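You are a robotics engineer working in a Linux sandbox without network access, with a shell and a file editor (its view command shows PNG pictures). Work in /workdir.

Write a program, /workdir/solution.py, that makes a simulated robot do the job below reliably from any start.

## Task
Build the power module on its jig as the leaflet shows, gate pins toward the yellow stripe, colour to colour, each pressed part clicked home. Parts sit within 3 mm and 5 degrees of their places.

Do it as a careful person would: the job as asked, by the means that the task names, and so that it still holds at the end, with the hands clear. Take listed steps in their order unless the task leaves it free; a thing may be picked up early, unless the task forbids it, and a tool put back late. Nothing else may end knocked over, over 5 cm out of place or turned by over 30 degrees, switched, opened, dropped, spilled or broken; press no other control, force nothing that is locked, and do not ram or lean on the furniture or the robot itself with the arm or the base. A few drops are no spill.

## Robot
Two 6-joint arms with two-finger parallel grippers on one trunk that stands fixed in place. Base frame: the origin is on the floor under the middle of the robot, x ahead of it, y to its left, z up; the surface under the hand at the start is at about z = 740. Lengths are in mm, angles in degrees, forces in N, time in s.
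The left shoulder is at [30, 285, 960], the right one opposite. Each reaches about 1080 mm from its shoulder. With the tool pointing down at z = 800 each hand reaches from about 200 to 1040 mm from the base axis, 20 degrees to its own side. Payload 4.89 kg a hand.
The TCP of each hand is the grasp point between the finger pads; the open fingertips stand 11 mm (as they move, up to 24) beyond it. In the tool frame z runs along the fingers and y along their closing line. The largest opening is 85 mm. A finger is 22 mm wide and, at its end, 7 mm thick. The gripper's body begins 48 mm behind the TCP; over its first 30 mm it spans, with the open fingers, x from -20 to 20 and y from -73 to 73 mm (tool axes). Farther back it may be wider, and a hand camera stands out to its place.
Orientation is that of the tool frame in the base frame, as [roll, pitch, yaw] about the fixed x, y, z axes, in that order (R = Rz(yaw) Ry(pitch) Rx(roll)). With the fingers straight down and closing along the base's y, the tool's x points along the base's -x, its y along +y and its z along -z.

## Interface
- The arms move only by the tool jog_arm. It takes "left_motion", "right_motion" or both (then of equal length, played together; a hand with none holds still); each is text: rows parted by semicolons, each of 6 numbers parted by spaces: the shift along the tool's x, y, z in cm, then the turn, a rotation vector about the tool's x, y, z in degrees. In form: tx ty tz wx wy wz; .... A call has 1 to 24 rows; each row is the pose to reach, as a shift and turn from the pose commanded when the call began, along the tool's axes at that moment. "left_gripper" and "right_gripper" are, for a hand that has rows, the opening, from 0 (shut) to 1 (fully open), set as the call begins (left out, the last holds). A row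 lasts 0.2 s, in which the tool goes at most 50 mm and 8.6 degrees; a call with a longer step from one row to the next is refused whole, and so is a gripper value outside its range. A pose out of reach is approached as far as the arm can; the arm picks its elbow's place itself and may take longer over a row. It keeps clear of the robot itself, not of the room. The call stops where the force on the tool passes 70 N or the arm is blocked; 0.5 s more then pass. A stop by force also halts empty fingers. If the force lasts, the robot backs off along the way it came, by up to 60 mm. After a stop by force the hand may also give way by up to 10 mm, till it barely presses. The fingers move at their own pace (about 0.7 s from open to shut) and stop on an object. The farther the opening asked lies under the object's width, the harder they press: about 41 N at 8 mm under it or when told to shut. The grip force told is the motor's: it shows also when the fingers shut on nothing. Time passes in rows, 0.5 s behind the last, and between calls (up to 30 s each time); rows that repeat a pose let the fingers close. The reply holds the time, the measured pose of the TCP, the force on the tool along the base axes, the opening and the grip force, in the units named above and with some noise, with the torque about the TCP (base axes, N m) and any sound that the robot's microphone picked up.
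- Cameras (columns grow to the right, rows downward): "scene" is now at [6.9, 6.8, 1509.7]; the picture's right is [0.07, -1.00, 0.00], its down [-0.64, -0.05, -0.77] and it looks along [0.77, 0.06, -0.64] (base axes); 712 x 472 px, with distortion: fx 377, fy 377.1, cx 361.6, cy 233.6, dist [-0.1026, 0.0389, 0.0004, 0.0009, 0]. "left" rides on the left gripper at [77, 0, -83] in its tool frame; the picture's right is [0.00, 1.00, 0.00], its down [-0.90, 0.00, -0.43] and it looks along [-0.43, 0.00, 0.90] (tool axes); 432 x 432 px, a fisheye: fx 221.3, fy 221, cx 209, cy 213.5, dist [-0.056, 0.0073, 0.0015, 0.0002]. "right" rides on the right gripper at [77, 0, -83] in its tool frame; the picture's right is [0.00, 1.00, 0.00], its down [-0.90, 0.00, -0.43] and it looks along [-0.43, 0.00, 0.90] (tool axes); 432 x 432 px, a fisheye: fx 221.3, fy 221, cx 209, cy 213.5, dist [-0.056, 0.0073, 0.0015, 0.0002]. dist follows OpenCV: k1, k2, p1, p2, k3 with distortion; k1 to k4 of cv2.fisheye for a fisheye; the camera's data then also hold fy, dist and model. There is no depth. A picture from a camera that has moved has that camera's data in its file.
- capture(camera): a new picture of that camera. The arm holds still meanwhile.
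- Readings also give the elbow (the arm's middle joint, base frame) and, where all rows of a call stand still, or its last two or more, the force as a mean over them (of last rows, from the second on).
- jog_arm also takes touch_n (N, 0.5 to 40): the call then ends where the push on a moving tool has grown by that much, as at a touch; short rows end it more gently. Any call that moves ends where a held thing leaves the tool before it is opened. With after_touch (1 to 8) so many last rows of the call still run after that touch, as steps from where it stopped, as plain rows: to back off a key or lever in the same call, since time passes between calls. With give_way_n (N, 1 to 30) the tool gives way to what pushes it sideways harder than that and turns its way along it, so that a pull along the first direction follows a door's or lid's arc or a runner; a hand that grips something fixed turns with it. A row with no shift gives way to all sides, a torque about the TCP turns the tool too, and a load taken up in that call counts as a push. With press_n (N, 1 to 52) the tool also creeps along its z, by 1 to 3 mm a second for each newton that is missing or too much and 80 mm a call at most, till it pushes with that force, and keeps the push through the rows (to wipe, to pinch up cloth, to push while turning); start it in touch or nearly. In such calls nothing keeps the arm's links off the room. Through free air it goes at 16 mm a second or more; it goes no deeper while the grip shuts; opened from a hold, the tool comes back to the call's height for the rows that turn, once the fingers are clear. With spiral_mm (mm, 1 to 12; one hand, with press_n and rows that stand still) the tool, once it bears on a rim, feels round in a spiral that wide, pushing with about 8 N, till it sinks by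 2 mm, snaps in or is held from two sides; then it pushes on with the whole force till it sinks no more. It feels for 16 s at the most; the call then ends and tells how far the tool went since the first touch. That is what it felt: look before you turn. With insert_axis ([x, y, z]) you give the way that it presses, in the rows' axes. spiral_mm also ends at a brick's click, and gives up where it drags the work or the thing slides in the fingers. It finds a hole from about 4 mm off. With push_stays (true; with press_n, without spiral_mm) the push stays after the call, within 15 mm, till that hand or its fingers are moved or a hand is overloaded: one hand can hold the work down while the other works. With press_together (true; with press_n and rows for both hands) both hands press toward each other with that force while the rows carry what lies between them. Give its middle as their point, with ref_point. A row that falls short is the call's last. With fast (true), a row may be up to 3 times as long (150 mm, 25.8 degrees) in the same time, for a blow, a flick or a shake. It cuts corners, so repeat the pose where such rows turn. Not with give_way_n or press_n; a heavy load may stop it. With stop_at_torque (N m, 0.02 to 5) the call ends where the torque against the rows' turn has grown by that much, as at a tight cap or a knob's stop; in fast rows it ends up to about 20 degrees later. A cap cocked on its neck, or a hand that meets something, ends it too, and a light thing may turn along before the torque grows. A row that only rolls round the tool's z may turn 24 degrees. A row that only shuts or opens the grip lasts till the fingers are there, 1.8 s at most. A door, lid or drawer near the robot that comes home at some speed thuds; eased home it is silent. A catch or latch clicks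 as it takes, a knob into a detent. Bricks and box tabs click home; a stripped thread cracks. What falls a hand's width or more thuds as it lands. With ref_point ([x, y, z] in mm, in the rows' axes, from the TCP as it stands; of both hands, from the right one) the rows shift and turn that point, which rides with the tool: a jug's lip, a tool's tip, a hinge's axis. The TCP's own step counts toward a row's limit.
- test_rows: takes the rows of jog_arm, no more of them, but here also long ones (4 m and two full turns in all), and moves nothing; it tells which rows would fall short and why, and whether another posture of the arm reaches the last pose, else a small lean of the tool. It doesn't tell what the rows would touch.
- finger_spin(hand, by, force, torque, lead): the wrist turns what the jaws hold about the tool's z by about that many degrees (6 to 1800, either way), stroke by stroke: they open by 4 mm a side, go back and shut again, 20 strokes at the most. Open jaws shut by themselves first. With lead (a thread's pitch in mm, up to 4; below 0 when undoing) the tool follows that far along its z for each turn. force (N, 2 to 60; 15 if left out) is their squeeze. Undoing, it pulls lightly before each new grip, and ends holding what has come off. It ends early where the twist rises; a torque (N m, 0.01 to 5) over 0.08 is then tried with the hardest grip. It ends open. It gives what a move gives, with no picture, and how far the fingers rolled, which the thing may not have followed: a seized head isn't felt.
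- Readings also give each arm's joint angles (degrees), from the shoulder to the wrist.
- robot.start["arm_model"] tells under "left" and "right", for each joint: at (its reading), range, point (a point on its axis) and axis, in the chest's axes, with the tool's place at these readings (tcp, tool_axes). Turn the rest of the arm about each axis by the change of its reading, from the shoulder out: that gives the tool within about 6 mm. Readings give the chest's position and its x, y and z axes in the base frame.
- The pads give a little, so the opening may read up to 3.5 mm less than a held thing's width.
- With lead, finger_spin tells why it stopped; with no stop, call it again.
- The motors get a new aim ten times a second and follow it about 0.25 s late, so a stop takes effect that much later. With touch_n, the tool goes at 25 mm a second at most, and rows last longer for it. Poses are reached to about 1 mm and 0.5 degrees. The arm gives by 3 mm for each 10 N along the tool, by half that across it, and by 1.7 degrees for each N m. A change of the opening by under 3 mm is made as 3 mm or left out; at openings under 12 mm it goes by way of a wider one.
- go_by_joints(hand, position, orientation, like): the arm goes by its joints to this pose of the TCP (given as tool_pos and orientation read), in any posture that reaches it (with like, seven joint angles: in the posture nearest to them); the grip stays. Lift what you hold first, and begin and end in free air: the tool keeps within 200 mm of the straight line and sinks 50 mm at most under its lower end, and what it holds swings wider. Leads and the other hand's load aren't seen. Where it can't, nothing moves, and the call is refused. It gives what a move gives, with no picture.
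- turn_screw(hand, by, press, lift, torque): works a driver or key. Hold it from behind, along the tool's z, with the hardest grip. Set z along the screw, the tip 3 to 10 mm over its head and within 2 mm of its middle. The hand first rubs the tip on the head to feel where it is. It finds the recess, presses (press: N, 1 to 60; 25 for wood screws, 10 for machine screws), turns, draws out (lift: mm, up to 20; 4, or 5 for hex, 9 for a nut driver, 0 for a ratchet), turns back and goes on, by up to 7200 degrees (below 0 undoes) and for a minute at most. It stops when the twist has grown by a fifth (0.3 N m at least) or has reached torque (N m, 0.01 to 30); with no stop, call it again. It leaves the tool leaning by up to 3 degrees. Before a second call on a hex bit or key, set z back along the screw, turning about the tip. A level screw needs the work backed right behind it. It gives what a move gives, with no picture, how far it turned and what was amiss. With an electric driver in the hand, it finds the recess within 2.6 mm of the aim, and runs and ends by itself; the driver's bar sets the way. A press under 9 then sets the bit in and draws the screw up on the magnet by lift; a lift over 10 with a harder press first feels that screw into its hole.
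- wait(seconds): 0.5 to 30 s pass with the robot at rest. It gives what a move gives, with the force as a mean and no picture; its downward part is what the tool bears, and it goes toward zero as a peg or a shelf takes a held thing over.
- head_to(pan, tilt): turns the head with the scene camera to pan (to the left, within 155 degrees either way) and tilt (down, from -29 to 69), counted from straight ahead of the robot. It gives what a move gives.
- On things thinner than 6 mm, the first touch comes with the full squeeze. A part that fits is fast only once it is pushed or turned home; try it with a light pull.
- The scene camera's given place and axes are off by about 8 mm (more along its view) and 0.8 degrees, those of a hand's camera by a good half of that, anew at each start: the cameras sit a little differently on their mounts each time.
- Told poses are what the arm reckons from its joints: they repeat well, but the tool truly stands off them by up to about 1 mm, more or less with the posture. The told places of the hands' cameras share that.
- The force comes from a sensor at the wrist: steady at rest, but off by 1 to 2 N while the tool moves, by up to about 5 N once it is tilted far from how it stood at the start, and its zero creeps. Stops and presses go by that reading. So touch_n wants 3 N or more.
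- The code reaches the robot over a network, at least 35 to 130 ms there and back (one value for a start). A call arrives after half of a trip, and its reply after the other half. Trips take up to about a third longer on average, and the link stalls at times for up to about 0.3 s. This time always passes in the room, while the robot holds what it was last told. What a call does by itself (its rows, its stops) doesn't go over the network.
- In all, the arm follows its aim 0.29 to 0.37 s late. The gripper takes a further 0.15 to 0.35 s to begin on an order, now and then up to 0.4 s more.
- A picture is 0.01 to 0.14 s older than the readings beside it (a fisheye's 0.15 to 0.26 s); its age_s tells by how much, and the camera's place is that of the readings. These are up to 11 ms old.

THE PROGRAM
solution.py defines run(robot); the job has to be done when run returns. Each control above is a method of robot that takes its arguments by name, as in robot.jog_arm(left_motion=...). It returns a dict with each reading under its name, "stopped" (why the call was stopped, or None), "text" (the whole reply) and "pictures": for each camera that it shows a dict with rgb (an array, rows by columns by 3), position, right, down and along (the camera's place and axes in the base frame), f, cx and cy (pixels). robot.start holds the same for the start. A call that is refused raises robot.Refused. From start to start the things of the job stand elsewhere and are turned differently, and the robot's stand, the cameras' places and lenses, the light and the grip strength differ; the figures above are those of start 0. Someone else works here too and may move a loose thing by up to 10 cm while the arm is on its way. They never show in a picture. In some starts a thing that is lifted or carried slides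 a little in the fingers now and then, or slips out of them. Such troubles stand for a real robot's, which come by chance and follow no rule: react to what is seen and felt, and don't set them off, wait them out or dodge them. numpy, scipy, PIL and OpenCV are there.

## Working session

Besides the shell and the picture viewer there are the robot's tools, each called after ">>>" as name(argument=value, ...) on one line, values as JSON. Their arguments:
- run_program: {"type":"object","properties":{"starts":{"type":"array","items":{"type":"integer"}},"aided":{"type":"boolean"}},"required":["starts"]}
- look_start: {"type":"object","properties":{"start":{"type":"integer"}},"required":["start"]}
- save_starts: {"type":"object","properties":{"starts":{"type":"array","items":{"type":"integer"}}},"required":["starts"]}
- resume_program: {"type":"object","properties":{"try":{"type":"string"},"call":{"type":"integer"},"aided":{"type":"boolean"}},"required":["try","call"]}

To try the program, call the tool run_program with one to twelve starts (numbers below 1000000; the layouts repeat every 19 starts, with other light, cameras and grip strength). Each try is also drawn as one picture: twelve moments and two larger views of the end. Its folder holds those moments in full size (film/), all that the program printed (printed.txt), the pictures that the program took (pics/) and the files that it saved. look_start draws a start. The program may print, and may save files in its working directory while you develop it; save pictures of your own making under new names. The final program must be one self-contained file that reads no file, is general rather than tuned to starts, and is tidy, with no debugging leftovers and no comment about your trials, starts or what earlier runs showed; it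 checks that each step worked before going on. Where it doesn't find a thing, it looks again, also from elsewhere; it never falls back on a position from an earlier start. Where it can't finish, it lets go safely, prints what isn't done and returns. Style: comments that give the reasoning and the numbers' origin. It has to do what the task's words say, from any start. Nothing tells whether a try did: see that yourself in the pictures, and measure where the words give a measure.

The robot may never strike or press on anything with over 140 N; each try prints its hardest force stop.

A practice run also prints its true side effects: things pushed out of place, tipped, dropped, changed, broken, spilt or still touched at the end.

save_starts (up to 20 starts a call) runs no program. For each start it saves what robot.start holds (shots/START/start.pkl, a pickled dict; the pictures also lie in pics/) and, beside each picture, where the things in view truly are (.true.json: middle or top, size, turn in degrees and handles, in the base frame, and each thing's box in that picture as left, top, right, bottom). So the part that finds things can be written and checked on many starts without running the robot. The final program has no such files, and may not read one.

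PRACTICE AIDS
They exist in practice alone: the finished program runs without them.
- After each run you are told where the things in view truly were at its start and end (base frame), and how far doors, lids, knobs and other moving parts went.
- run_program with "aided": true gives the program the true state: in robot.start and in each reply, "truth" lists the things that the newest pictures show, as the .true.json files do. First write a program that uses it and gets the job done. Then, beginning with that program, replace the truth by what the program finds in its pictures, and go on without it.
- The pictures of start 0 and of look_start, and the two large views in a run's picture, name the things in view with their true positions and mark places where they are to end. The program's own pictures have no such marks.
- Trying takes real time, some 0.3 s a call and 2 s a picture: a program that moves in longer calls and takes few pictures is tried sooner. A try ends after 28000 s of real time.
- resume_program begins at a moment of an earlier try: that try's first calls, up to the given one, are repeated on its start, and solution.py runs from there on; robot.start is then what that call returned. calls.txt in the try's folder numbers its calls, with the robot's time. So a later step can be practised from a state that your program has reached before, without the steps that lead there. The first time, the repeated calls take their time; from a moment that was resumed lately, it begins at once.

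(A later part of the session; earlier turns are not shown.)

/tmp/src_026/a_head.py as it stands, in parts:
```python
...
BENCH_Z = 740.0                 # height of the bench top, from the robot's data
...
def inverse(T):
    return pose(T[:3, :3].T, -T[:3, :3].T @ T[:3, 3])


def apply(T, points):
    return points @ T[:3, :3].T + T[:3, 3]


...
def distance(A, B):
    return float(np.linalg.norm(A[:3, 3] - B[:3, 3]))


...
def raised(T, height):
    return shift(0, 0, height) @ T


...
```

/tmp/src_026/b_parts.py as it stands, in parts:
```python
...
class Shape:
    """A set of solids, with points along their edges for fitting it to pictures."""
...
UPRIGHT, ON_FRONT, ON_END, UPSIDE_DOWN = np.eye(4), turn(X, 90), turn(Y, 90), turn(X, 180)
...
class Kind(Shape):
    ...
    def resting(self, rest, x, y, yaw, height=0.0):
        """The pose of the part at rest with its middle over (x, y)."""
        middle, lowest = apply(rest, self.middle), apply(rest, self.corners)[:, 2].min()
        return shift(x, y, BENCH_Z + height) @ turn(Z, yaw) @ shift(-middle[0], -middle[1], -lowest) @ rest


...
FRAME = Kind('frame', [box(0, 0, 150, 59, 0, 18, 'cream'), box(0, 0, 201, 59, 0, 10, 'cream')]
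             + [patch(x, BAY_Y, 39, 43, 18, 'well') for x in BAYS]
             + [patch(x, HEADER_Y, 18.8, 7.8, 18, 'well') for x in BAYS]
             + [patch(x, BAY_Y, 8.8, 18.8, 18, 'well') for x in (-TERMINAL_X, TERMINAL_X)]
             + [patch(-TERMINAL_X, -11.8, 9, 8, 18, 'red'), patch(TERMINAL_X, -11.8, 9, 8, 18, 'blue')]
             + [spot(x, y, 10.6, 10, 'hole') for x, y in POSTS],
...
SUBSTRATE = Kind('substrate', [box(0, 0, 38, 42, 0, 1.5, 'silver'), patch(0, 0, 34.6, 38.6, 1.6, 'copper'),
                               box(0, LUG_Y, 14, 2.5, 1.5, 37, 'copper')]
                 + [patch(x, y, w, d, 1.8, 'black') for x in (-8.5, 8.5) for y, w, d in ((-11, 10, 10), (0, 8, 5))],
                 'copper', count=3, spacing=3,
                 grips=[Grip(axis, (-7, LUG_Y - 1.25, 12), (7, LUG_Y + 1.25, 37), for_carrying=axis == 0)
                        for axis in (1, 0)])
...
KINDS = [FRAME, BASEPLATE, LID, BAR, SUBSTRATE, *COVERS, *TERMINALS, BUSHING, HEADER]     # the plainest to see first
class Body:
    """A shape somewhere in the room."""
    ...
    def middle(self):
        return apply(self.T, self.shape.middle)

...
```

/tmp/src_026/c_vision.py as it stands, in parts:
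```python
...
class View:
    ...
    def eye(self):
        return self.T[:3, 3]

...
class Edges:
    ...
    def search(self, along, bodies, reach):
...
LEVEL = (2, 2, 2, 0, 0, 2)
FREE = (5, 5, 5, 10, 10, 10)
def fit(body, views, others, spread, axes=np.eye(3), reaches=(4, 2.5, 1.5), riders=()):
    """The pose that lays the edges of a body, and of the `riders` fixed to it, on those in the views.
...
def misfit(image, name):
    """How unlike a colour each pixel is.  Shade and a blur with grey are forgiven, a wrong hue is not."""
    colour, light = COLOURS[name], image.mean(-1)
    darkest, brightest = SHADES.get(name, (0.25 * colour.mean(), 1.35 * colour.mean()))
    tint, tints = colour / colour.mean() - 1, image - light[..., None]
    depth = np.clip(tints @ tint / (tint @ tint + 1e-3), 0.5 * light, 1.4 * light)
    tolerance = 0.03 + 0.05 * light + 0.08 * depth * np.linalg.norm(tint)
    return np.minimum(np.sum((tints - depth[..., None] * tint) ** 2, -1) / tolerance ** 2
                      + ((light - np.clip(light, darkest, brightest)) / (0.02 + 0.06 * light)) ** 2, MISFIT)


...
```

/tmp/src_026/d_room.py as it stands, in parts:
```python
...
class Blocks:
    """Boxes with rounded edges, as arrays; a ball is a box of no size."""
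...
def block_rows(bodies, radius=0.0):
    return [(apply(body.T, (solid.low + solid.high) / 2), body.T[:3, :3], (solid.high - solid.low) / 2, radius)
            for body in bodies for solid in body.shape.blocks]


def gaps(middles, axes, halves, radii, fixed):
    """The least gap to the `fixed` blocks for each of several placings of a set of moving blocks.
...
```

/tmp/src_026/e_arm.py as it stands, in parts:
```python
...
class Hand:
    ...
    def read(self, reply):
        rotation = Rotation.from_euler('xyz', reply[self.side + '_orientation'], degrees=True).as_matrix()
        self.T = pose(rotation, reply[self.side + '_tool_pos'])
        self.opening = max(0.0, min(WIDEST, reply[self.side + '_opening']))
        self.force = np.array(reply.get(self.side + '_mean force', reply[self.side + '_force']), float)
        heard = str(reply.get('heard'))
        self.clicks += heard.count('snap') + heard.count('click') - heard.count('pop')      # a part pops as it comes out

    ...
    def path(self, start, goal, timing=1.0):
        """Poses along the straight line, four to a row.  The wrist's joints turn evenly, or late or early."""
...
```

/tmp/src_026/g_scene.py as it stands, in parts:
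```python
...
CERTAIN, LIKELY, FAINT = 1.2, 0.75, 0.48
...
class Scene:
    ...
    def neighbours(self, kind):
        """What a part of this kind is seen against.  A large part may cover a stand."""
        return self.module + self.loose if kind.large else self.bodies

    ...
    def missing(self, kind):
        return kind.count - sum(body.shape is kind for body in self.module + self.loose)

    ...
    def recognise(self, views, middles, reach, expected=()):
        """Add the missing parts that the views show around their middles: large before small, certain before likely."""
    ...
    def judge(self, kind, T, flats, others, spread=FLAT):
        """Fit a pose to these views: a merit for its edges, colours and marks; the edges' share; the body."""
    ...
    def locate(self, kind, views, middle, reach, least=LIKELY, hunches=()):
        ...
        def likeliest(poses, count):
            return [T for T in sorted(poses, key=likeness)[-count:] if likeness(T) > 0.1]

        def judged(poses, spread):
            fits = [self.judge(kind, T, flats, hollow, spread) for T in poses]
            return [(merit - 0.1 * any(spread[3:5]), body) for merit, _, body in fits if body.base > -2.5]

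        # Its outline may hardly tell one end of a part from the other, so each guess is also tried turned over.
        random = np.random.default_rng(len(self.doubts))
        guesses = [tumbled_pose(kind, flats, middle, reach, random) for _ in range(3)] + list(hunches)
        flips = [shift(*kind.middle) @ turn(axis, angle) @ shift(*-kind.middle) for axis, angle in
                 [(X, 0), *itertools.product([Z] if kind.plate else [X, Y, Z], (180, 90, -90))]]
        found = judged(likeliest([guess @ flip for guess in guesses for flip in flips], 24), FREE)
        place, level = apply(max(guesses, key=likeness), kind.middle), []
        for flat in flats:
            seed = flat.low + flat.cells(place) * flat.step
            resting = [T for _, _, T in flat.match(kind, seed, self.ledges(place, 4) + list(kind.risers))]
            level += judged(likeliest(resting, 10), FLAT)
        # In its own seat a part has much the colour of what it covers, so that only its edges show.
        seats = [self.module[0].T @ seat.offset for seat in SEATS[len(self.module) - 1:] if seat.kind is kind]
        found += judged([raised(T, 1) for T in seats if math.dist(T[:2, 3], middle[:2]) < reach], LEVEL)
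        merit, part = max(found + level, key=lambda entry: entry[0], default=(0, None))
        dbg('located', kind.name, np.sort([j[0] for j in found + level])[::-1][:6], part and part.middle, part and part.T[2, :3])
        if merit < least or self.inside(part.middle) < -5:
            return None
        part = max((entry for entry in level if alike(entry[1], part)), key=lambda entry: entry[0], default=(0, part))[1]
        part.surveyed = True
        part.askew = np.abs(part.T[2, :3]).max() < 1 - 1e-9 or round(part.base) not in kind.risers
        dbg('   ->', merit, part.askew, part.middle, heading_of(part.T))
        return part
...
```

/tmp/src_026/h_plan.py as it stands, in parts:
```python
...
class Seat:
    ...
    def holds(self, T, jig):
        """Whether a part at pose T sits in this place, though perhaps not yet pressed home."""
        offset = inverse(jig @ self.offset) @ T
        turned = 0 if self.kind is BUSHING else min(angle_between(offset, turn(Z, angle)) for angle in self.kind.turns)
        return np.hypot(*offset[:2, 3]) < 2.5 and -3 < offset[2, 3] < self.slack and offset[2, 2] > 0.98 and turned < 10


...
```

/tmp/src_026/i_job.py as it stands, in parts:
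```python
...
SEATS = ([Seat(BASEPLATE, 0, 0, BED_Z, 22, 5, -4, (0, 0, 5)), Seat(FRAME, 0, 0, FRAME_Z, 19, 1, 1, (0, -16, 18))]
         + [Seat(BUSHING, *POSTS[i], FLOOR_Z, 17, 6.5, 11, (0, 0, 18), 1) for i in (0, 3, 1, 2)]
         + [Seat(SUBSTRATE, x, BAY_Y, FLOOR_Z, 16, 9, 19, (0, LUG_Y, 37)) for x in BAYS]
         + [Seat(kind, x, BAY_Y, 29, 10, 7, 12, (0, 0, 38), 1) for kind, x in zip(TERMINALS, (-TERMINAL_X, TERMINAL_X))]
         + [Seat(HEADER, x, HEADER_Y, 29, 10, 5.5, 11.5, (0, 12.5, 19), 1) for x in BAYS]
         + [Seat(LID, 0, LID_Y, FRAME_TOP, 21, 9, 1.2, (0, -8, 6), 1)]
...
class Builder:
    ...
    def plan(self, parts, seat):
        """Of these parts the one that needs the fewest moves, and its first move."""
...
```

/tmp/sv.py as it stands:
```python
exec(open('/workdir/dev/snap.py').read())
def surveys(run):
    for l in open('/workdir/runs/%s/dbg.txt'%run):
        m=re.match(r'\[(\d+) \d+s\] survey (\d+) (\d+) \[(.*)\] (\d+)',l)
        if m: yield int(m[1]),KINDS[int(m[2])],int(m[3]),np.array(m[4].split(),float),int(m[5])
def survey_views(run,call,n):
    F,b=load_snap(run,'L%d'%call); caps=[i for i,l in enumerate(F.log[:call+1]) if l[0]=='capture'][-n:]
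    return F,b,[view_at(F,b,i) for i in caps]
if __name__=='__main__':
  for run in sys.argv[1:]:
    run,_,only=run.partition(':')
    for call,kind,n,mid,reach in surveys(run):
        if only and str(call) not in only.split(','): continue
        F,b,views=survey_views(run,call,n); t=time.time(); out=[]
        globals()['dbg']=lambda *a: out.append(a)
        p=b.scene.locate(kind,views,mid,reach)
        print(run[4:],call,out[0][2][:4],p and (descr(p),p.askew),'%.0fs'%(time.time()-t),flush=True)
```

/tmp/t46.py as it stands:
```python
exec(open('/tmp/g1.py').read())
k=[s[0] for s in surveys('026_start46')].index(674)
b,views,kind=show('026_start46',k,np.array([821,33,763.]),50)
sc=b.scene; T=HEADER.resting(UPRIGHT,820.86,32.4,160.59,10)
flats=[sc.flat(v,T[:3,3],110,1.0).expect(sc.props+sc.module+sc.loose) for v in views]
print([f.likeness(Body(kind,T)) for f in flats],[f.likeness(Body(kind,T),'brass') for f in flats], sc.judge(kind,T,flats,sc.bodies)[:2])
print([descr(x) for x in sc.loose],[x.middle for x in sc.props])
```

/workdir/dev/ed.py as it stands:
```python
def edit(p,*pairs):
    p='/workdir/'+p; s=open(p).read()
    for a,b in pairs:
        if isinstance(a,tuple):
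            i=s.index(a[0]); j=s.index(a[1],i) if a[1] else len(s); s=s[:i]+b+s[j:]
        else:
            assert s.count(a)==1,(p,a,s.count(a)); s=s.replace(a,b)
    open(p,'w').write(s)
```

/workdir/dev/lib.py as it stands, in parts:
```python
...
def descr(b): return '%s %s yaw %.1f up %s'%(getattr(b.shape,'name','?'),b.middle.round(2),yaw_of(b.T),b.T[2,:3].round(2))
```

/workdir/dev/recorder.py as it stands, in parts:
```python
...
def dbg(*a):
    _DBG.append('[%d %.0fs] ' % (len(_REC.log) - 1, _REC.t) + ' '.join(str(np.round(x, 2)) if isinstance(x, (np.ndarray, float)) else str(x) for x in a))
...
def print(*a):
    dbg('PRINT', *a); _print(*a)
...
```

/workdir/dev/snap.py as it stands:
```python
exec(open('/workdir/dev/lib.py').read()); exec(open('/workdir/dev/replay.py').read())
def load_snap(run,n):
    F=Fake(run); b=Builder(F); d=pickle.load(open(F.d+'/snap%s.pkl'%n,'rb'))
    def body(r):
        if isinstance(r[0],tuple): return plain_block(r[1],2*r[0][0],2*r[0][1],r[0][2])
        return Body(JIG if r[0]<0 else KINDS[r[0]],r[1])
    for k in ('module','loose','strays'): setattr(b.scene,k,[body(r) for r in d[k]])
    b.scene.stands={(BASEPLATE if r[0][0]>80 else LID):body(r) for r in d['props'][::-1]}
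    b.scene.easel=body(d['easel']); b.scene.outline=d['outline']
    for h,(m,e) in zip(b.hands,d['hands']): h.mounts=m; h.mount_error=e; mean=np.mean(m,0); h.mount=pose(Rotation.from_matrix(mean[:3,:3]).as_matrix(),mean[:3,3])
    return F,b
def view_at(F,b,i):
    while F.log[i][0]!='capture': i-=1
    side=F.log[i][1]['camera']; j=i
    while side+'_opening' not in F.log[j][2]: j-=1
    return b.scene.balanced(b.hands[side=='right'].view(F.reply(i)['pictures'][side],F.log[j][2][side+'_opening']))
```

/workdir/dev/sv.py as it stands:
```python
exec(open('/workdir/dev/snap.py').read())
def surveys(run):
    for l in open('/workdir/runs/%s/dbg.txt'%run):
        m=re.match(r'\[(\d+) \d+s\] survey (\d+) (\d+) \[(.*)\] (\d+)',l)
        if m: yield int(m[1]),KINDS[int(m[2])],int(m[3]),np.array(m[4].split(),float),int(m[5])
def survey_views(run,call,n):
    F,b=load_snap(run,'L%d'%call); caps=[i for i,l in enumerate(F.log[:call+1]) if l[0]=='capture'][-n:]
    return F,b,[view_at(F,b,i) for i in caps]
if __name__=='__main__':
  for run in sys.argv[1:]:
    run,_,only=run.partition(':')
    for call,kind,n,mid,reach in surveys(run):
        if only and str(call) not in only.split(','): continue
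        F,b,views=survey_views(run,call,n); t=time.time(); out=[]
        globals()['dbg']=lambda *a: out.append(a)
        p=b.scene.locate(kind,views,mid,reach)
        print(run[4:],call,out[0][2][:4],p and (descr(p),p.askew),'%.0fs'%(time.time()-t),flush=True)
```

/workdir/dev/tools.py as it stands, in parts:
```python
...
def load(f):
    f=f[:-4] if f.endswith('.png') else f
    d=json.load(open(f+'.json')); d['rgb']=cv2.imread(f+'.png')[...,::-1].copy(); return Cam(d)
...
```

View /tmp/a.png

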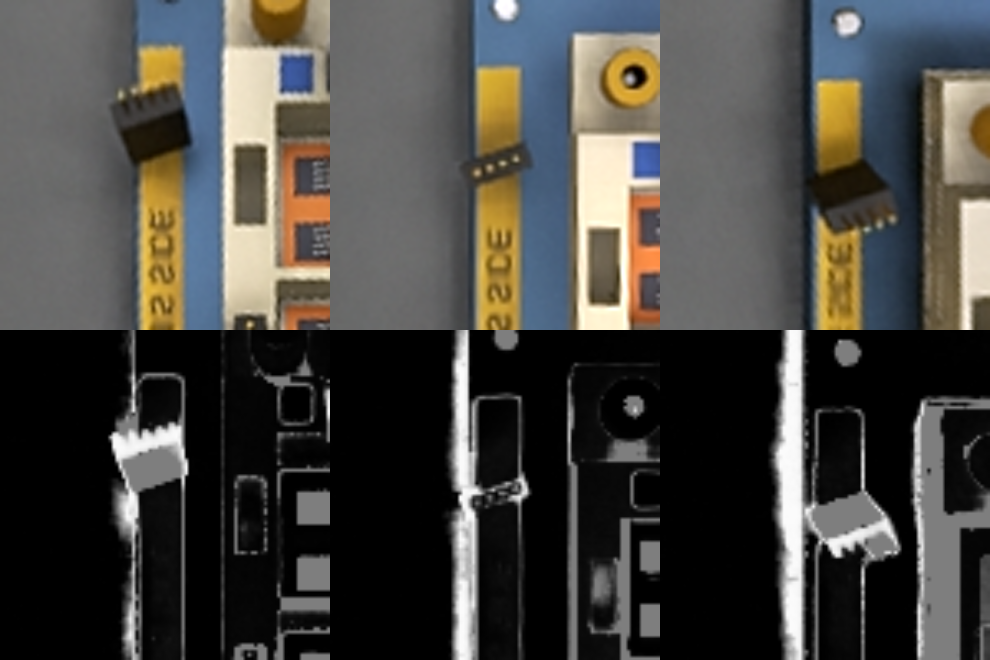

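```bash
cd /workdir && ls -la dev | awk '{print $5,$9}' | tr '\n' ';'; cat dev/replay.py; nproc; free -g | head -2; ls /tmp/*.py | tr '\n' ' '
```

```text
 ;4096 .;4096 ..;1168 NOTES.md;2807 arm0.py;1483 ba.py;3192 base.py;863 build.sh;460 c1.py;1509 cal.pkl;154 ctx.sh;324 d.sh;1503 drop.py;303 ed.py;1400 ex1.py;1877 ex2.py;1736 ex3.py;1252 ex4.py;535 g1.py;1238 kin.py;705 lg.py;1783 lib.py;1886 m1.py;1116 m2.py;700 m3.py;1223 meas.py;1728 mkresume.py;1019 pl.py;1449 recorder.py;1130 replay.py;1027 snap.py;923 sv.py;843 tools.py;"""exec this after lib.py.  Fake(run_dir) replays a recorded run."""
class Done(BaseException): pass
class Fake:
    class Refused(Exception): pass
    def __init__(s,d,stop=None):
        s.d=d if d.startswith('/') else '/workdir/runs/'+d; s.log=pickle.load(open(s.d+'/log.pkl','rb')); s.i=0; s.stop=stop; fs=sorted((f for f in glob.glob(s.d+'/pics/*.png') if '/000_' not in f),key=lambda f:int(os.path.basename(f).split('_')[0])); s.file=dict(zip([i for i,l in enumerate(s.log) if l[0]=='capture'][::-1],fs[::-1])); s.start=s.reply(0)
    def reply(s,i):
        r=dict(s.log[i][2]); r['pictures']={k:dict(p,rgb=cv2.imread(s.file[i])[...,::-1].copy() if i else None) for k,p in r.get('pictures',{}).items()}; return r
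    def __getattr__(s,name):
        def call(**kw):
            s.i+=1
            if s.i>=len(s.log) or (s.stop and s.i>s.stop): raise Done()
            if s.log[s.i][0]!=name: print('DIVERGED at',s.i,name,s.log[s.i][0]); raise Done()
            return s.reply(s.i)
        return call
VERB=[False]
def dbg(*a):
    if VERB[0]: print(*[np.round(x,2) if isinstance(x,(np.ndarray,float)) else x for x in a])
2
               total        used        free      shared  buff/cache   available
Mem:               3           0           3           0           0           3
/tmp/b1.py /tmp/b2.py /tmp/c1.py /tmp/e1.py /tmp/e2.py /tmp/g1.py /tmp/g2.py /tmp/h0.py /tmp/h1.py /tmp/h2.py /tmp/jt.py /tmp/lf.py /tmp/lg.py /tmp/p1.py /tmp/p2.py /tmp/p3.py /tmp/pl.py /tmp/q.py /tmp/r1.py /tmp/r2.py /tmp/r3.py /tmp/r4.py /tmp/resume_main.py /tmp/rp.py /tmp/s1.py /tmp/s2.py /tmp/s3.py /tmp/solution_018.py /tmp/sv.py /tmp/t.py /tmp/t1.py /tmp/t11.py /tmp/t12.py /tmp/t13.py /tmp/t14.py /tmp/t15.py /tmp/t2.py /tmp/t3.py /tmp/t4.py /tmp/t46.py /tmp/t5.py /tmp/t6.py /tmp/t7.py /tmp/t8.py /tmp/t9.py /tmp/top.py /tmp/v1.py /tmp/v2.py /tmp/v3.py /tmp/v4.py /tmp/why.py 
```

```bash
cd /workdir && cat > dev/sweep.py <<'E'
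exec(open('/workdir/dev/snap.py').read())
tot=[]
for run in sorted(os.path.basename(d) for p in sys.argv[1:] for d in glob.glob('/workdir/runs/'+p)):
    F,b=load_snap(run,0); sc=b.scene; old=sc.loose; sc.loose=[]; sc.stands={}
    views=[view_at(F,b,i) for i in [i for i,l in enumerate(F.log) if l[0]=='capture'][:10]]; out=[]
    globals()['dbg']=lambda *a: out.append(a)
    sc.recognise(views,[v.eye for v in views],200)
    same=lambda a,c: a.shape is c.shape and math.dist(a.middle,c.middle)<3 and a.T[:3,2]@c.T[:3,2]>.9
    m=[o[2] for o in out if o[0]=='  found' and o[1] in('header','lid')]; tot+=m
    print(run,'missing',[k.name for k in KINDS if sc.missing(k)],'new',[descr(x) for x in sc.loose if not any(same(x,o) for o in old)],'gone',[descr(x) for x in old if not any(same(x,o) for o in sc.loose)],np.round(m,2),flush=True)
print(np.mean(tot),len(tot))
E
export OMP_NUM_THREADS=1 OPENBLAS_NUM_THREADS=1
python3 dev/sweep.py '02[56]*' > /tmp/sw_old.txt 2>&1 &
sleep 8
python3 - <<'E'
exec(open('dev/ed.py').read())
edit('src/c_vision.py',("""    tolerance = 0.03 + 0.05 * light + 0.08 * depth * np.linalg.norm(tint)
""","""    tolerance = 0.03 + 0.05 * light + 0.08 * depth * np.linalg.norm(tint)
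    if name == 'black':             # a black face in the shade takes on the colour of what lies before it
        tolerance += 0.35 * np.maximum(0.4 - light, 0)
"""))
E
python3 dev/sweep.py '02[56]*' > /tmp/sw_new.txt 2>&1; wait; python3 /tmp/t46.py | head -1; diff /tmp/sw_old.txt /tmp/sw_new.txt | cut -c1-200 | head -30; grep -v 'missing \[\] new \[\] gone \[\]' /tmp/sw_new.txt | cut -c1-330
```

```text
[np.float64(0.4139617532806719), np.float64(-0.13516359179431855), np.float64(0.40351047276452995)] [np.float64(0.16711649783821994), np.float64(0.09328279671845613), np.float64(0.26401534777009084)] (np.float64(0.8145347611710301), np.float64(0.7210884353741497))
3c3
< 025_start27 missing [] new [] gone [] [1.3  1.29 1.36 1.1 ]
---
> 025_start27 missing [] new [] gone [] [1.3  1.29 1.36 1.11]
6c6
< 025_start32 missing [] new [] gone [] [1.33 1.28 1.21 1.31]
---
> 025_start32 missing [] new [] gone [] [1.33 1.28 1.21 1.32]
8c8
< 025_start35 missing [] new [] gone [] [1.28 1.26 1.27 1.3 ]
---
> 025_start35 missing [] new [] gone [] [1.28 1.26 1.28 1.3 ]
11,13c11,13
< 025_start41 missing [] new [] gone [] [1.2  1.28 1.35 1.3 ]
< 026_start40 missing [] new [] gone [] [1.27 1.32 1.29 1.21]
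< 026_start42 missing [] new [] gone [] [1.24 1.29 1.17 1.07]
---
> 025_start41 missing [] new [] gone [] [1.21 1.28 1.35 1.3 ]
> 026_start40 missing [] new [] gone [] [1.27 1.33 1.3  1.21]
> 026_start42 missing [] new [] gone [] [1.25 1.29 1.17 1.07]
17c17
< 026_start46 missing [] new [] gone [] [1.31 1.31 1.26 1.25]
---
> 026_start46 missing [] new [] gone [] [1.31 1.31 1.26 1.26]
19c19
< 026_start48 missing [] new [] gone [] [1.18 1.23 1.33 1.3 ]
---
> 026_start48 missing [] new [] gone [] [1.18 1.23 1.34 1.3 ]
22c22
< 1.2700975464697204 84
026_start49 missing ['blue terminal'] new [] gone [] [1.21 1.25 1.32 1.18]
1.2711155604041044 84
```

```bash
cd /workdir && cat > /tmp/seatq.py <<'E'
exec(open('/tmp/sv.py').read().split("if __name__")[0])
import collections
R=collections.defaultdict(list)
for run in sorted(os.path.basename(d) for d in glob.glob('/workdir/runs/02[0-6]*')):
    if not os.path.exists('/workdir/runs/%s/dbg.txt'%run): continue
    seen=collections.Counter()
    for call,kind,n,mid,reach in surveys(run):
        seen[kind]+=1
        if seen[kind]>3: continue
        try: F,b,views=survey_views(run,call,n)
        except Exception as e: continue
        sc=b.scene; hollow=[Body(Shape(FRAME.blocks,1e4),x.T) if x.shape is FRAME else x for x in sc.neighbours(kind)]
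        for seat in SEATS[len(sc.module)-1:]:
            T=sc.module[0].T@seat.offset
            if seat.kind is kind and math.dist(T[:2,3],mid[:2])<max(reach,80):
                T2,q=fit(Body(kind,raised(T,1)),views,hollow,LEVEL); R[kind.name].append((round(float(q),2),run[1:3]+'_'+run[9:],call,round(distance(T,T2),1)))
for k,v in R.items(): print(k,len(v),sorted(v)[::-1][:6])
E
OMP_NUM_THREADS=1 python3 /tmp/seatq.py
```

```text
bushing 12 [(0.88, '26_48', 370, 1.6), (0.88, '26_48', 364, 1.4), (0.84, '26_50', 236, 5.3), (0.74, '26_50', 242, 5.2), (0.21, '26_45', 326, 3.7), (0.17, '26_42', 184, 2.1)]
substrate 5 [(0.11, '26_40', 323, 3.3), (0.05, '26_40', 323, 3.9), (0.04, '26_40', 323, 3.7), (0.03, '26_40', 329, 2.6), (0.02, '26_40', 329, 5.0)]
red terminal 3 [(0.57, '26_43', 402, 2.5), (0.4, '26_40', 442, 3.4), (0.35, '26_43', 408, 1.5)]
header 3 [(0.75, '26_40', 631, 7.8), (0.64, '26_46', 650, 6.6), (0.59, '26_46', 668, 6.7)]
orange cover 3 [(0.2, '26_43', 625, 5.7), (0.15, '26_40', 718, 3.0), (0.15, '26_40', 712, 2.0)]
yellow cover 2 [(0.99, '26_40', 883, 1.2), (0.99, '26_40', 877, 1.2)]
frame 8 [(0.9, '26_49', 100, 0.6), (0.86, '26_49', 120, 0.7), (0.3, '26_48', 136, 5.1), (0.23, '26_48', 148, 3.3), (0.22, '26_48', 156, 4.7), (0.13, '26_42', 100, 2.0)]
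green cover 2 [(0.96, '26_42', 772, 1.1), (0.92, '26_42', 778, 1.0)]
baseplate 4 [(0.28, '26_44', 91, 4.4), (0.23, '26_48', 76, 7.8), (0.23, '26_44', 97, 6.4), (0.21, '26_44', 103, 6.8)]
lid 3 [(0.87, '26_48', 780, 1.4), (0.86, '26_48', 786, 1.1), (0.23, '26_50', 634, 4.3)]
shorting bar 3 [(0.33, '26_48', 1011, 0.8), (0.24, '26_48', 1017, 3.6), (0.23, '26_48', 1032, 3.8)]
```

```bash
cd /workdir && python3 - <<'E'
exec(open('dev/ed.py').read())
edit('src/g_scene.py',(("        seats = [self.module[0].T @ seat.offset","        merit, part = max(found + level"),
"""        for seat in SEATS[len(self.module) - 1:]:
            T = self.module[0].T @ seat.offset
            if seat.kind is kind and math.dist(T[:2, 3], middle[:2]) < reach:
                merit, quality, body = self.judge(kind, raised(T, 1), flats, hollow, LEVEL)
                found.append((max(merit, CERTAIN * (quality > 0.8 and distance(body.T, T) < 2.5)), body))
"""),
("found = judged(likeliest([guess @ flip for guess in guesses for flip in flips], 24), FREE)",
 "found = judged(likeliest([guess @ flip for guess in guesses for flip in flips], 24) + list(hunches), FREE)"))
edit('src/h_plan.py',("offset[2, 2] > 0.98 and turned < 10","offset[2, 2] > 0.98 and turned < 3"))
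E
cat dev/ed.py; sed -n '/In its own seat/,/return part/p' src/g_scene.py
cat > dev/fallen.py <<'E'
exec(open('/workdir/dev/snap.py').read())
rng=np.random.default_rng(int(sys.argv[1])); runs=[os.path.basename(d) for d in glob.glob('/workdir/runs/025*')]; out=[]
def settle(kind,T,obst):
    own=Blocks(block_rows([Body(kind,np.eye(4))]))
    for it in range(260):
        s=rng.choice([3,1,.3,.1]); n=40; mid=apply(T,kind.middle)
        d=rng.normal(0,s,(n,3))*(.5,.5,1)-(0,0,s*.5); w=rng.normal(0,s/kind.radius,(n,3))*rng.random((n,1))*2; d[0]=(0,0,-s); w[0]=0
        P=np.tile(T,(n,1,1)); R=Rotation.from_rotvec(w).as_matrix(); P[:,:3,:3]=R@T[:3,:3]; P[:,:3,3]=mid+d+R@(T[:3,3]-mid)
        m=np.einsum('nij,mj->nmi',P[:,:3,:3],own.middles)+P[:,None,:3,3]; ax=P[:,None,:3,:3]@own.axes
        low=(m[...,2]-np.sum(np.abs(ax[:,:,2])*own.halves,-1)).min(1)-BENCH_Z
        ok=(gaps(m,ax,own.halves,own.radii,obst)>0)&(low>0)
        cost=d[:,2]+.35*np.hypot(d[:,0],d[:,1])*(it<200)+.1*kind.radius*abs(w[:,2])+99*~ok
        if cost.min()<0: T=P[cost.argmin()]
    return T
while len(out)<int(sys.argv[2]):
    run=rng.choice(runs); n=int(rng.choice(19,p=np.array([2,2,2,2,2,2,1,1,1,1,1,2,2,2,2,2,2,2,3])/34)); F,b=load_snap(run,n); kind=SEATS[n].kind; sc=b.scene
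    sc.loose.remove([x for x in sc.loose if x.shape is kind][0])
    p=apply(sc.module[0].T,np.r_[rng.uniform(-135,135),rng.uniform(-70,70),0]) if rng.random()<.6 else apply(sc.module[0].T@SEATS[n].offset,rng.normal(0,12,3))
    rest=UPRIGHT if kind.plate or kind is SUBSTRATE else kind.rests[rng.integers(len(kind.rests))]
    T=settle(kind,kind.resting(rest,p[0],p[1],rng.uniform(0,360) if rng.random()<.6 else rng.normal(-90,10),70),Blocks(block_rows(sc.bodies)))
    if Body(kind,T).base<.3 and np.abs(T[2,:3]).max()>.999 and rng.random()<.6: continue
    out.append((run,n,T))
pickle.dump(out,open('/tmp/fallen%s.pkl'%sys.argv[1],'wb'))
E
export OMP_NUM_THREADS=1 OPENBLAS_NUM_THREADS=1; time (python3 dev/fallen.py 0 90 & python3 dev/fallen.py 1 90; wait)
cat > dev/fallplan.py <<'E'
exec(open('/workdir/dev/snap.py').read())
def fallen(k,i):
    run,n,T=pickle.load(open('/tmp/fallen%s.pkl'%k,'rb'))[i]; F,b=load_snap(run,n); kind=SEATS[n].kind; sc=b.scene
    sc.loose.remove([x for x in sc.loose if x.shape is kind][0]); p=Body(kind,T); p.askew=p.surveyed=True; sc.loose.append(p); sc.strays=[]
    return b,p,SEATS[n]
if __name__=='__main__':
  for i in (map(int,sys.argv[2:]) if sys.argv[2:] else range(90)):
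    b,p,seat=fallen(sys.argv[1],i); t=time.time()
    try: m=b.plan([p],seat)[1]; r='grasp' if m.grip else 'push%d'%distance(m.target,p.T)
    except Setback: r='NONE'; m=None
    print(sys.argv[1],i,r,p.shape.name.split()[-1],apply(inverse(b.scene.module[0].T),p.middle).round(),p.T[2,:3].round(2),'base %.0f'%p.base,'%.0fs'%(time.time()-t),m and 'merit %.1f'%m.merit,flush=True)
E
(timeout 520 python3 dev/fallplan.py 0 > /tmp/fp0.txt 2>&1 & timeout 520 python3 dev/fallplan.py 1 > /tmp/fp1.txt 2>&1; wait); cat /tmp/fp[01].txt | awk '{print $3}' | sed 's/[0-9]*$//' | sort | uniq -c; cat /tmp/fp[01].txt | grep -v grasp | sort -k4,4 | sed 's/  */ /g' | cut -c1-90
```

```text
def edit(p,*pairs):
    p='/workdir/'+p; s=open(p).read()
    for a,b in pairs:
        if isinstance(a,tuple):
            i=s.index(a[0]); j=s.index(a[1],i) if a[1] else len(s); s=s[:i]+b+s[j:]
        else:
            assert s.count(a)==1,(p,a,s.count(a)); s=s.replace(a,b)
    open(p,'w').write(s)
        # In its own seat a part has much the colour of what it covers, so that only its edges show.
        for seat in SEATS[len(self.module) - 1:]:
            T = self.module[0].T @ seat.offset
            if seat.kind is kind and math.dist(T[:2, 3], middle[:2]) < reach:
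                merit, quality, body = self.judge(kind, raised(T, 1), flats, hollow, LEVEL)
                found.append((max(merit, CERTAIN * (quality > 0.8 and distance(body.T, T) < 2.5)), body))
        merit, part = max(found + level, key=lambda entry: entry[0], default=(0, None))
        dbg('located', kind.name, np.sort([j[0] for j in found + level])[::-1][:6], part and part.middle, part and part.T[2, :3])
        if merit < least or self.inside(part.middle) < -5:
            return None
        part = max((entry for entry in level if alike(entry[1], part)), key=lambda entry: entry[0], default=(0, part))[1]
        part.surveyed = True
        part.askew = np.abs(part.T[2, :3]).max() < 1 - 1e-9 or round(part.base) not in kind.risers
        dbg('   ->', merit, part.askew, part.middle, heading_of(part.T))
        return part
     12 NONE
    123 grasp
     45 push
0 18 push8 bar [-15. -13. 51.] [ 0. 0.07 -1. ] base 45 2s merit -1.3
0 23 push55 bar [ 19. -24. 51.] [ 0.34 0.94 -0.02] base 27 1s merit -2.2
0 38 push55 bar [ -4. -42. 35.] [0.52 0.72 0.46] base 0 1s merit -3.3
0 39 push55 bar [ -4. -41. 18.] [-0. -0.53 -0.85] base 10 2s merit -2.4
0 56 push56 bar [ 47. -43. 16.] [-0. 0.99 0.16] base 10 20s merit -1.4
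1 45 push56 bar [ 4. -39. 17.] [ 0. -0.24 -0.97] base 10 23s merit -1.8
0 0 push56 bushing [-133. 49. 7.] [ 0. -0.98 0.21] base 0 0s merit -1.8
0 19 push8 bushing [82. 23. 42.] [-0.68 -0.72 -0.11] base 34 1s merit -1.7
0 29 push56 bushing [-38. -40. 17.] [-0.97 -0. 0.24] base 10 18s merit -1.6
0 30 push8 bushing [-81. 19. 43.] [ 0.64 -0.76 0.11] base 36 0s merit -1.2
0 36 push56 bushing [84. -1. 38.] [-0.98 -0. 0.19] base 31 1s merit -1.7
0 37 push55 bushing [ 20. -65. 7.] [1. 0. 0.09] base 0 1s merit -1.7
0 40 push44 bushing [-113. -10. 21.] [ 0.17 0.11 -0.98] base 11 10s merit -1.1
0 47 push56 bushing [-111. 12. 17.] [ 0. -0.97 0.23] base 10 13s merit -1.8
0 60 NONE bushing [-46. 17. 30.] [0.97 0. 0.24] base 23 3s None
0 63 push19 bushing [-31. 14. 32.] [ 0.01 0. -1. ] base 23 1s merit -2.1
0 71 push56 bushing [-51. -39. 19.] [-0. -0. -1.] base 10 18s merit -1.8
0 72 NONE bushing [-5. -4. 30.] [-0. 1. 0.04] base 23 3s None
0 73 push56 bushing [-100. 72. 7.] [1. 0. 0.1] base 0 0s merit -0.5
0 89 NONE bushing [-8. 15. 30.] [ 1. -0. 0.1] base 23 2s None
1 18 push44 bushing [-86. -49. 17.] [-0.97 -0. 0.24] base 10 1s merit -1.4
1 21 push56 bushing [90. 6. 38.] [-1. -0. 0.] base 31 1s merit -1.8
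1 25 push56 bushing [-88. 5. 40.] [-0. -0. -1.] base 31 1s merit -1.9
1 26 push8 bushing [ 83. -16. 47.] [-0.87 0.13 -0.48] base 36 1s merit -0.9
1 37 NONE bushing [-110. 20. 19.] [-0. 0. -1.] base 10 10s None
1 70 push19 bushing [-8. -8. 32.] [0. 0. 1.] base 23 3s merit -2.1
1 73 push7 bushing [-39. -4. 32.] [ 0. 0. -1.] base 23 1s merit -2.0
1 8 push56 bushing [102. -16. 40.] [ 0.07 -0.05 -1. ] base 30 0s merit -1.3
1 9 push56 bushing [-45. -42. 17.] [ 1. -0. 0.04] base 10 11s merit -1.4
0 32 push56 cover [83. 45. 16.] [-0. -1. 0.] base 10 1s merit -1.0
0 55 push32 cover [53. 47. 16.] [ 0. 1. -0.] base 10 12s merit -1.3
0 68 push7 cover [-29. 1. 55.] [-0. -0. -1.] base 45 1s merit -2.7
0 76 push55 cover [106. -68. 6.] [ 0. -1. -0.] base 0 1s merit -2.2
0 9 push8 cover [-46. 5. 55.] [-0. 0. -1.] base 45 2s merit -1.8
1 57 push56 cover [-1. 43. 16.] [-0. -1. 0.] base 10 11s merit -1.4
1 63 push20 cover [-56. 22. 55.] [ 0. -0. -1.] base 45 0s merit -1.4
1 67 NONE cover [-4. 43. 16.] [ 0. -1. -0.] base 10 11s None
0 1 NONE header [-44. -5. 34.] [0.4 0.92 0.02] base 27 1s None
0 45 push56 header [-43. -39. 14.] [-0. -1. -0.] base 10 11s merit -1.8
0 48 push8 header [-55. 10. 34.] [-1. 0.01 -0. ] base 25 3s merit -2.1
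0 49 push8 header [ 40. -10. 38.] [ 0. -0. 1.] base 25 3s merit -2.1
0 67 push55 header [107. 41. 14.] [-0. -1. -0.] base 10 1s merit -1.2
0 78 NONE header [47. -1. 28.] [-0. 1. -0.] base 25 2s None
1 3 NONE header [-4. -6. 28.] [ 0. -1. -0.01] base 25 2s None
1 34 push56 header [ 10. -41. 14.] [ 0. -1. -0.] base 10 12s merit -1.4
1 35 push56 header [-91. -38. 19.] [1. 0. 0.] base 10 7s merit -1.8
1 36 push8 header [112. 67. 4.] [ 0. -1. -0.] base 0 0s merit -1.8
1 55 NONE header [-47. -1. 29.] [-0.03 0.98 -0.2 ] base 25 1s None
1 59 NONE header [48. -1. 28.] [-0. -1. -0.] base 25 1s None
1 83 NONE header [-46. -3. 28.] [-0. 1. 0.] base 25 2s None
1 52 push20 lid [-81. 61. 11.] [ 0. -0.34 0.94] base 0 0s merit -0.4
1 60 push55 lid [-123. -2. 13.] [-0. -0. 1.] base 10 2s merit -1.0
1 76 push7 substrate [32. 14. 51.] [-0.49 -0.86 -0.18] base 27 0s merit -0.8
1 81 NONE substrate [-36. -22. 34.] [ 0.12 0.81 -0.57] base 25 0s None
0 6 push56 terminal [-53. -42. 14.] [ 1. 0. -0.] base 10 9s merit -1.4
1 22 push56 terminal [ 4. -66. 4.] [-1. -0. -0.] base 0 9s merit -0.9
1 82 push56 terminal [-77. 64. 9.] [ 0.74 0.68 -0.01] base 0 2s merit -1.8
real	1m0.342s
user	1m35.779s
sys	0m17.850s
```

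```bash
cd /workdir && cat > /tmp/slips.py <<'E'
import glob,pickle,re,os,numpy as np
n=0;rows=[]
for d in sorted(glob.glob('/workdir/runs/0*')):
    if not os.path.exists(d+'/snap0.pkl') or not os.path.exists(d+'/log.pkl'): continue
    L=pickle.load(open(d+'/log.pkl','rb')); J=pickle.load(open(d+'/snap0.pkl','rb'))['module'][0][1]; n+=1; txt=open(d+'/dbg.txt').read()
    for i,(name,kw,r) in enumerate(L):
        if 'left the tool' in str(r.get('stopped')):
            s='left' if 'left_motion' in kw else 'right'; p=np.linalg.inv(J)@np.r_[r[s+'_tool_pos'],1]; m=re.search(r'\[%d \d+s\] PRINT the (.*) slipped'%i,txt)
            if m: rows.append((d[-11:],m[1].split()[-1],'feel' if 'touch_n' in kw else 'press' if 'press_n' in kw else 'go',p[:3].round().astype(int).tolist(),abs(p[0])<130 and abs(p[1])<65))
print(n,len(rows)); [print(*r[:4]) for r in rows if r[4]]
import collections; print(collections.Counter(r[1] for r in rows),collections.Counter(r[2] for r in rows))
E
python3 /tmp/slips.py
```

```text
76 44
/013_start5 header go [77, -56, 93]
/022_start1 baseplate go [-68, -7, 71]
024_start25 baseplate go [-62, 19, 70]
024_start34 baseplate go [-35, 14, 71]
025_start35 header go [78, -28, 95]
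026_start44 baseplate press [1, -1, 68]
Counter({'bushing': 12, 'baseplate': 11, 'cover': 8, 'header': 5, 'lid': 3, 'bar': 2, 'substrate': 1, 'terminal': 1, 'frame': 1}) Counter({'go': 40, 'feel': 3, 'press': 1})
```

```bash
cd /workdir && for f in runs/02[0-6]*/dbg.txt; do awk '/===== 1 /{exit} /in hand/{print $5,$6,$7,$8,$9,$10,$11,$12,$13}' $f; done | sed 's/\[ */[/g' | tr -d '[]' | awk '{printf "%s:z%s:r%s  ",$1,$4,$6}'; echo; cat > /tmp/bs.py <<'E'
import glob,pickle,re,os,numpy as np
for d in sorted(glob.glob('/workdir/runs/0*')):
    if not os.path.exists(d+'/snap0.pkl') or not os.path.exists(d+'/log.pkl'): continue
    L=pickle.load(open(d+'/log.pkl','rb')); txt=open(d+'/dbg.txt').read()
    for m in re.finditer(r'\[(\d+) \d+s\] PRINT the baseplate slipped',txt):
        i=int(m[1]); name,kw,r=L[i]; s='left' if 'left_motion' in kw else 'right'; j=i-1
        while 'time' not in L[j][2]: j-=1
        print(d[-11:],i,kw[s+'_motion'].count(';')+1,[round(float(v)) for v in kw[s+'_motion'].split(';')[-1].split()],r['stopped'][:18],'grip',L[j][2][s+'_finger_force'],L[j][2][s+'_force'],L[j][2][s+'_moment'])
E
python3 /tmp/bs.py
```

```text
0.89:z0.78:r0.03  0.89:z0.88:r0.18  0.53:z-0.7:r5.19  0.9:z1.39:r0.25  0.95:z1.17:r-0.01  0.91:z1.47:r0.19  0.88:z1.26:r0.39  0.92:z1.55:r0.35  0.92:z-5.43:r0.1  0.92:z1.6:r0.34  0.93:z1.34:r0.27  0.95:z1.36:r0.33  0.91:z1.73:r0.42  0.93:z1.18:r0.35  0.91:z1.39:r0.27  0.94:z1.18:r0.07  0.93:z1.52:r0.42  0.93:z0.92:r0.11  0.93:z1.31:r0.51  0.95:z1.04:r0.12  0.93:z1.05:r0.04  0.92:z1.05:r0.18  0.93:z1.23:r0.06  0.93:z1.3:r0.23  0.9:z1.15:r0.22  0.57:z6.08:r4.95  0.94:z1.46:r0.53  0.92:z1.01:r0.11  0.95:z1.25:r-0.02  0.92:z1.2:r0.26  0.91:z0.89:r-0.07  0.88:z1.06:r0.23  
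016_start19 65 1 [0, 0, -4, 0, 0, 0] stopped in row 1 ( grip 38.5 [0.2, -0.2, 0.6] [0.05, 0.02, 0.03]
/018_start3 65 1 [0, 0, -4, 0, 0, 0] stopped in row 1 ( grip 42.2 [-0.2, -0.2, -0.4] [0.01, -0.03, 0.02]
/022_start1 37 18 [23, -50, 0, 0, 0, 121] stopped in row 15  grip 41.4 [-0.2, 0.0, -4.3] [0.01, -0.03, 0.0]
024_start23 66 24 [-29, -5, 0, -1, 0, -179] stopped in row 10  grip 30.3 [0.1, 0.1, -3.7] [0.01, 0.01, -0.04]
024_start23 88 2 [0, 0, -5, 0, 0, 0] stopped in row 2 ( grip 30.4 [0.0, -0.1, 0.4] [0.01, 0.01, 0.0]
024_start25 65 24 [-26, 0, 0, 0, 0, 179] stopped in row 21  grip 37.4 [0.5, 0.0, -3.9] [-0.01, 0.06, 0.02]
024_start34 65 1 [0, 0, -4, 0, 0, 0] stopped in row 1 ( grip 35.6 [0.4, -1.0, 0.5] [0.13, 0.04, 0.02]
024_start34 77 24 [-32, -9, 0, -1, 0, -179] stopped in row 23  grip 35.7 [-0.2, -0.7, -4.3] [0.1, -0.01, 0.04]
024_start34 133 18 [-34, -49, 0, 0, 0, -120] stopped in row 8 ( grip 36.2 [0.0, -0.6, -4.9] [0.09, 0.0, 0.01]
026_start44 65 24 [-26, 0, 0, 0, 0, 178] stopped in row 9 ( grip 35.8 [0.0, -0.4, -4.8] [0.06, 0.01, -0.01]
026_start44 82 3 [0, 0, 0, 0, 0, 0] stopped in row 3 ( grip 35.6 [-1.0, 0.9, -1.8] [-0.19, -0.1, 0.01]
```

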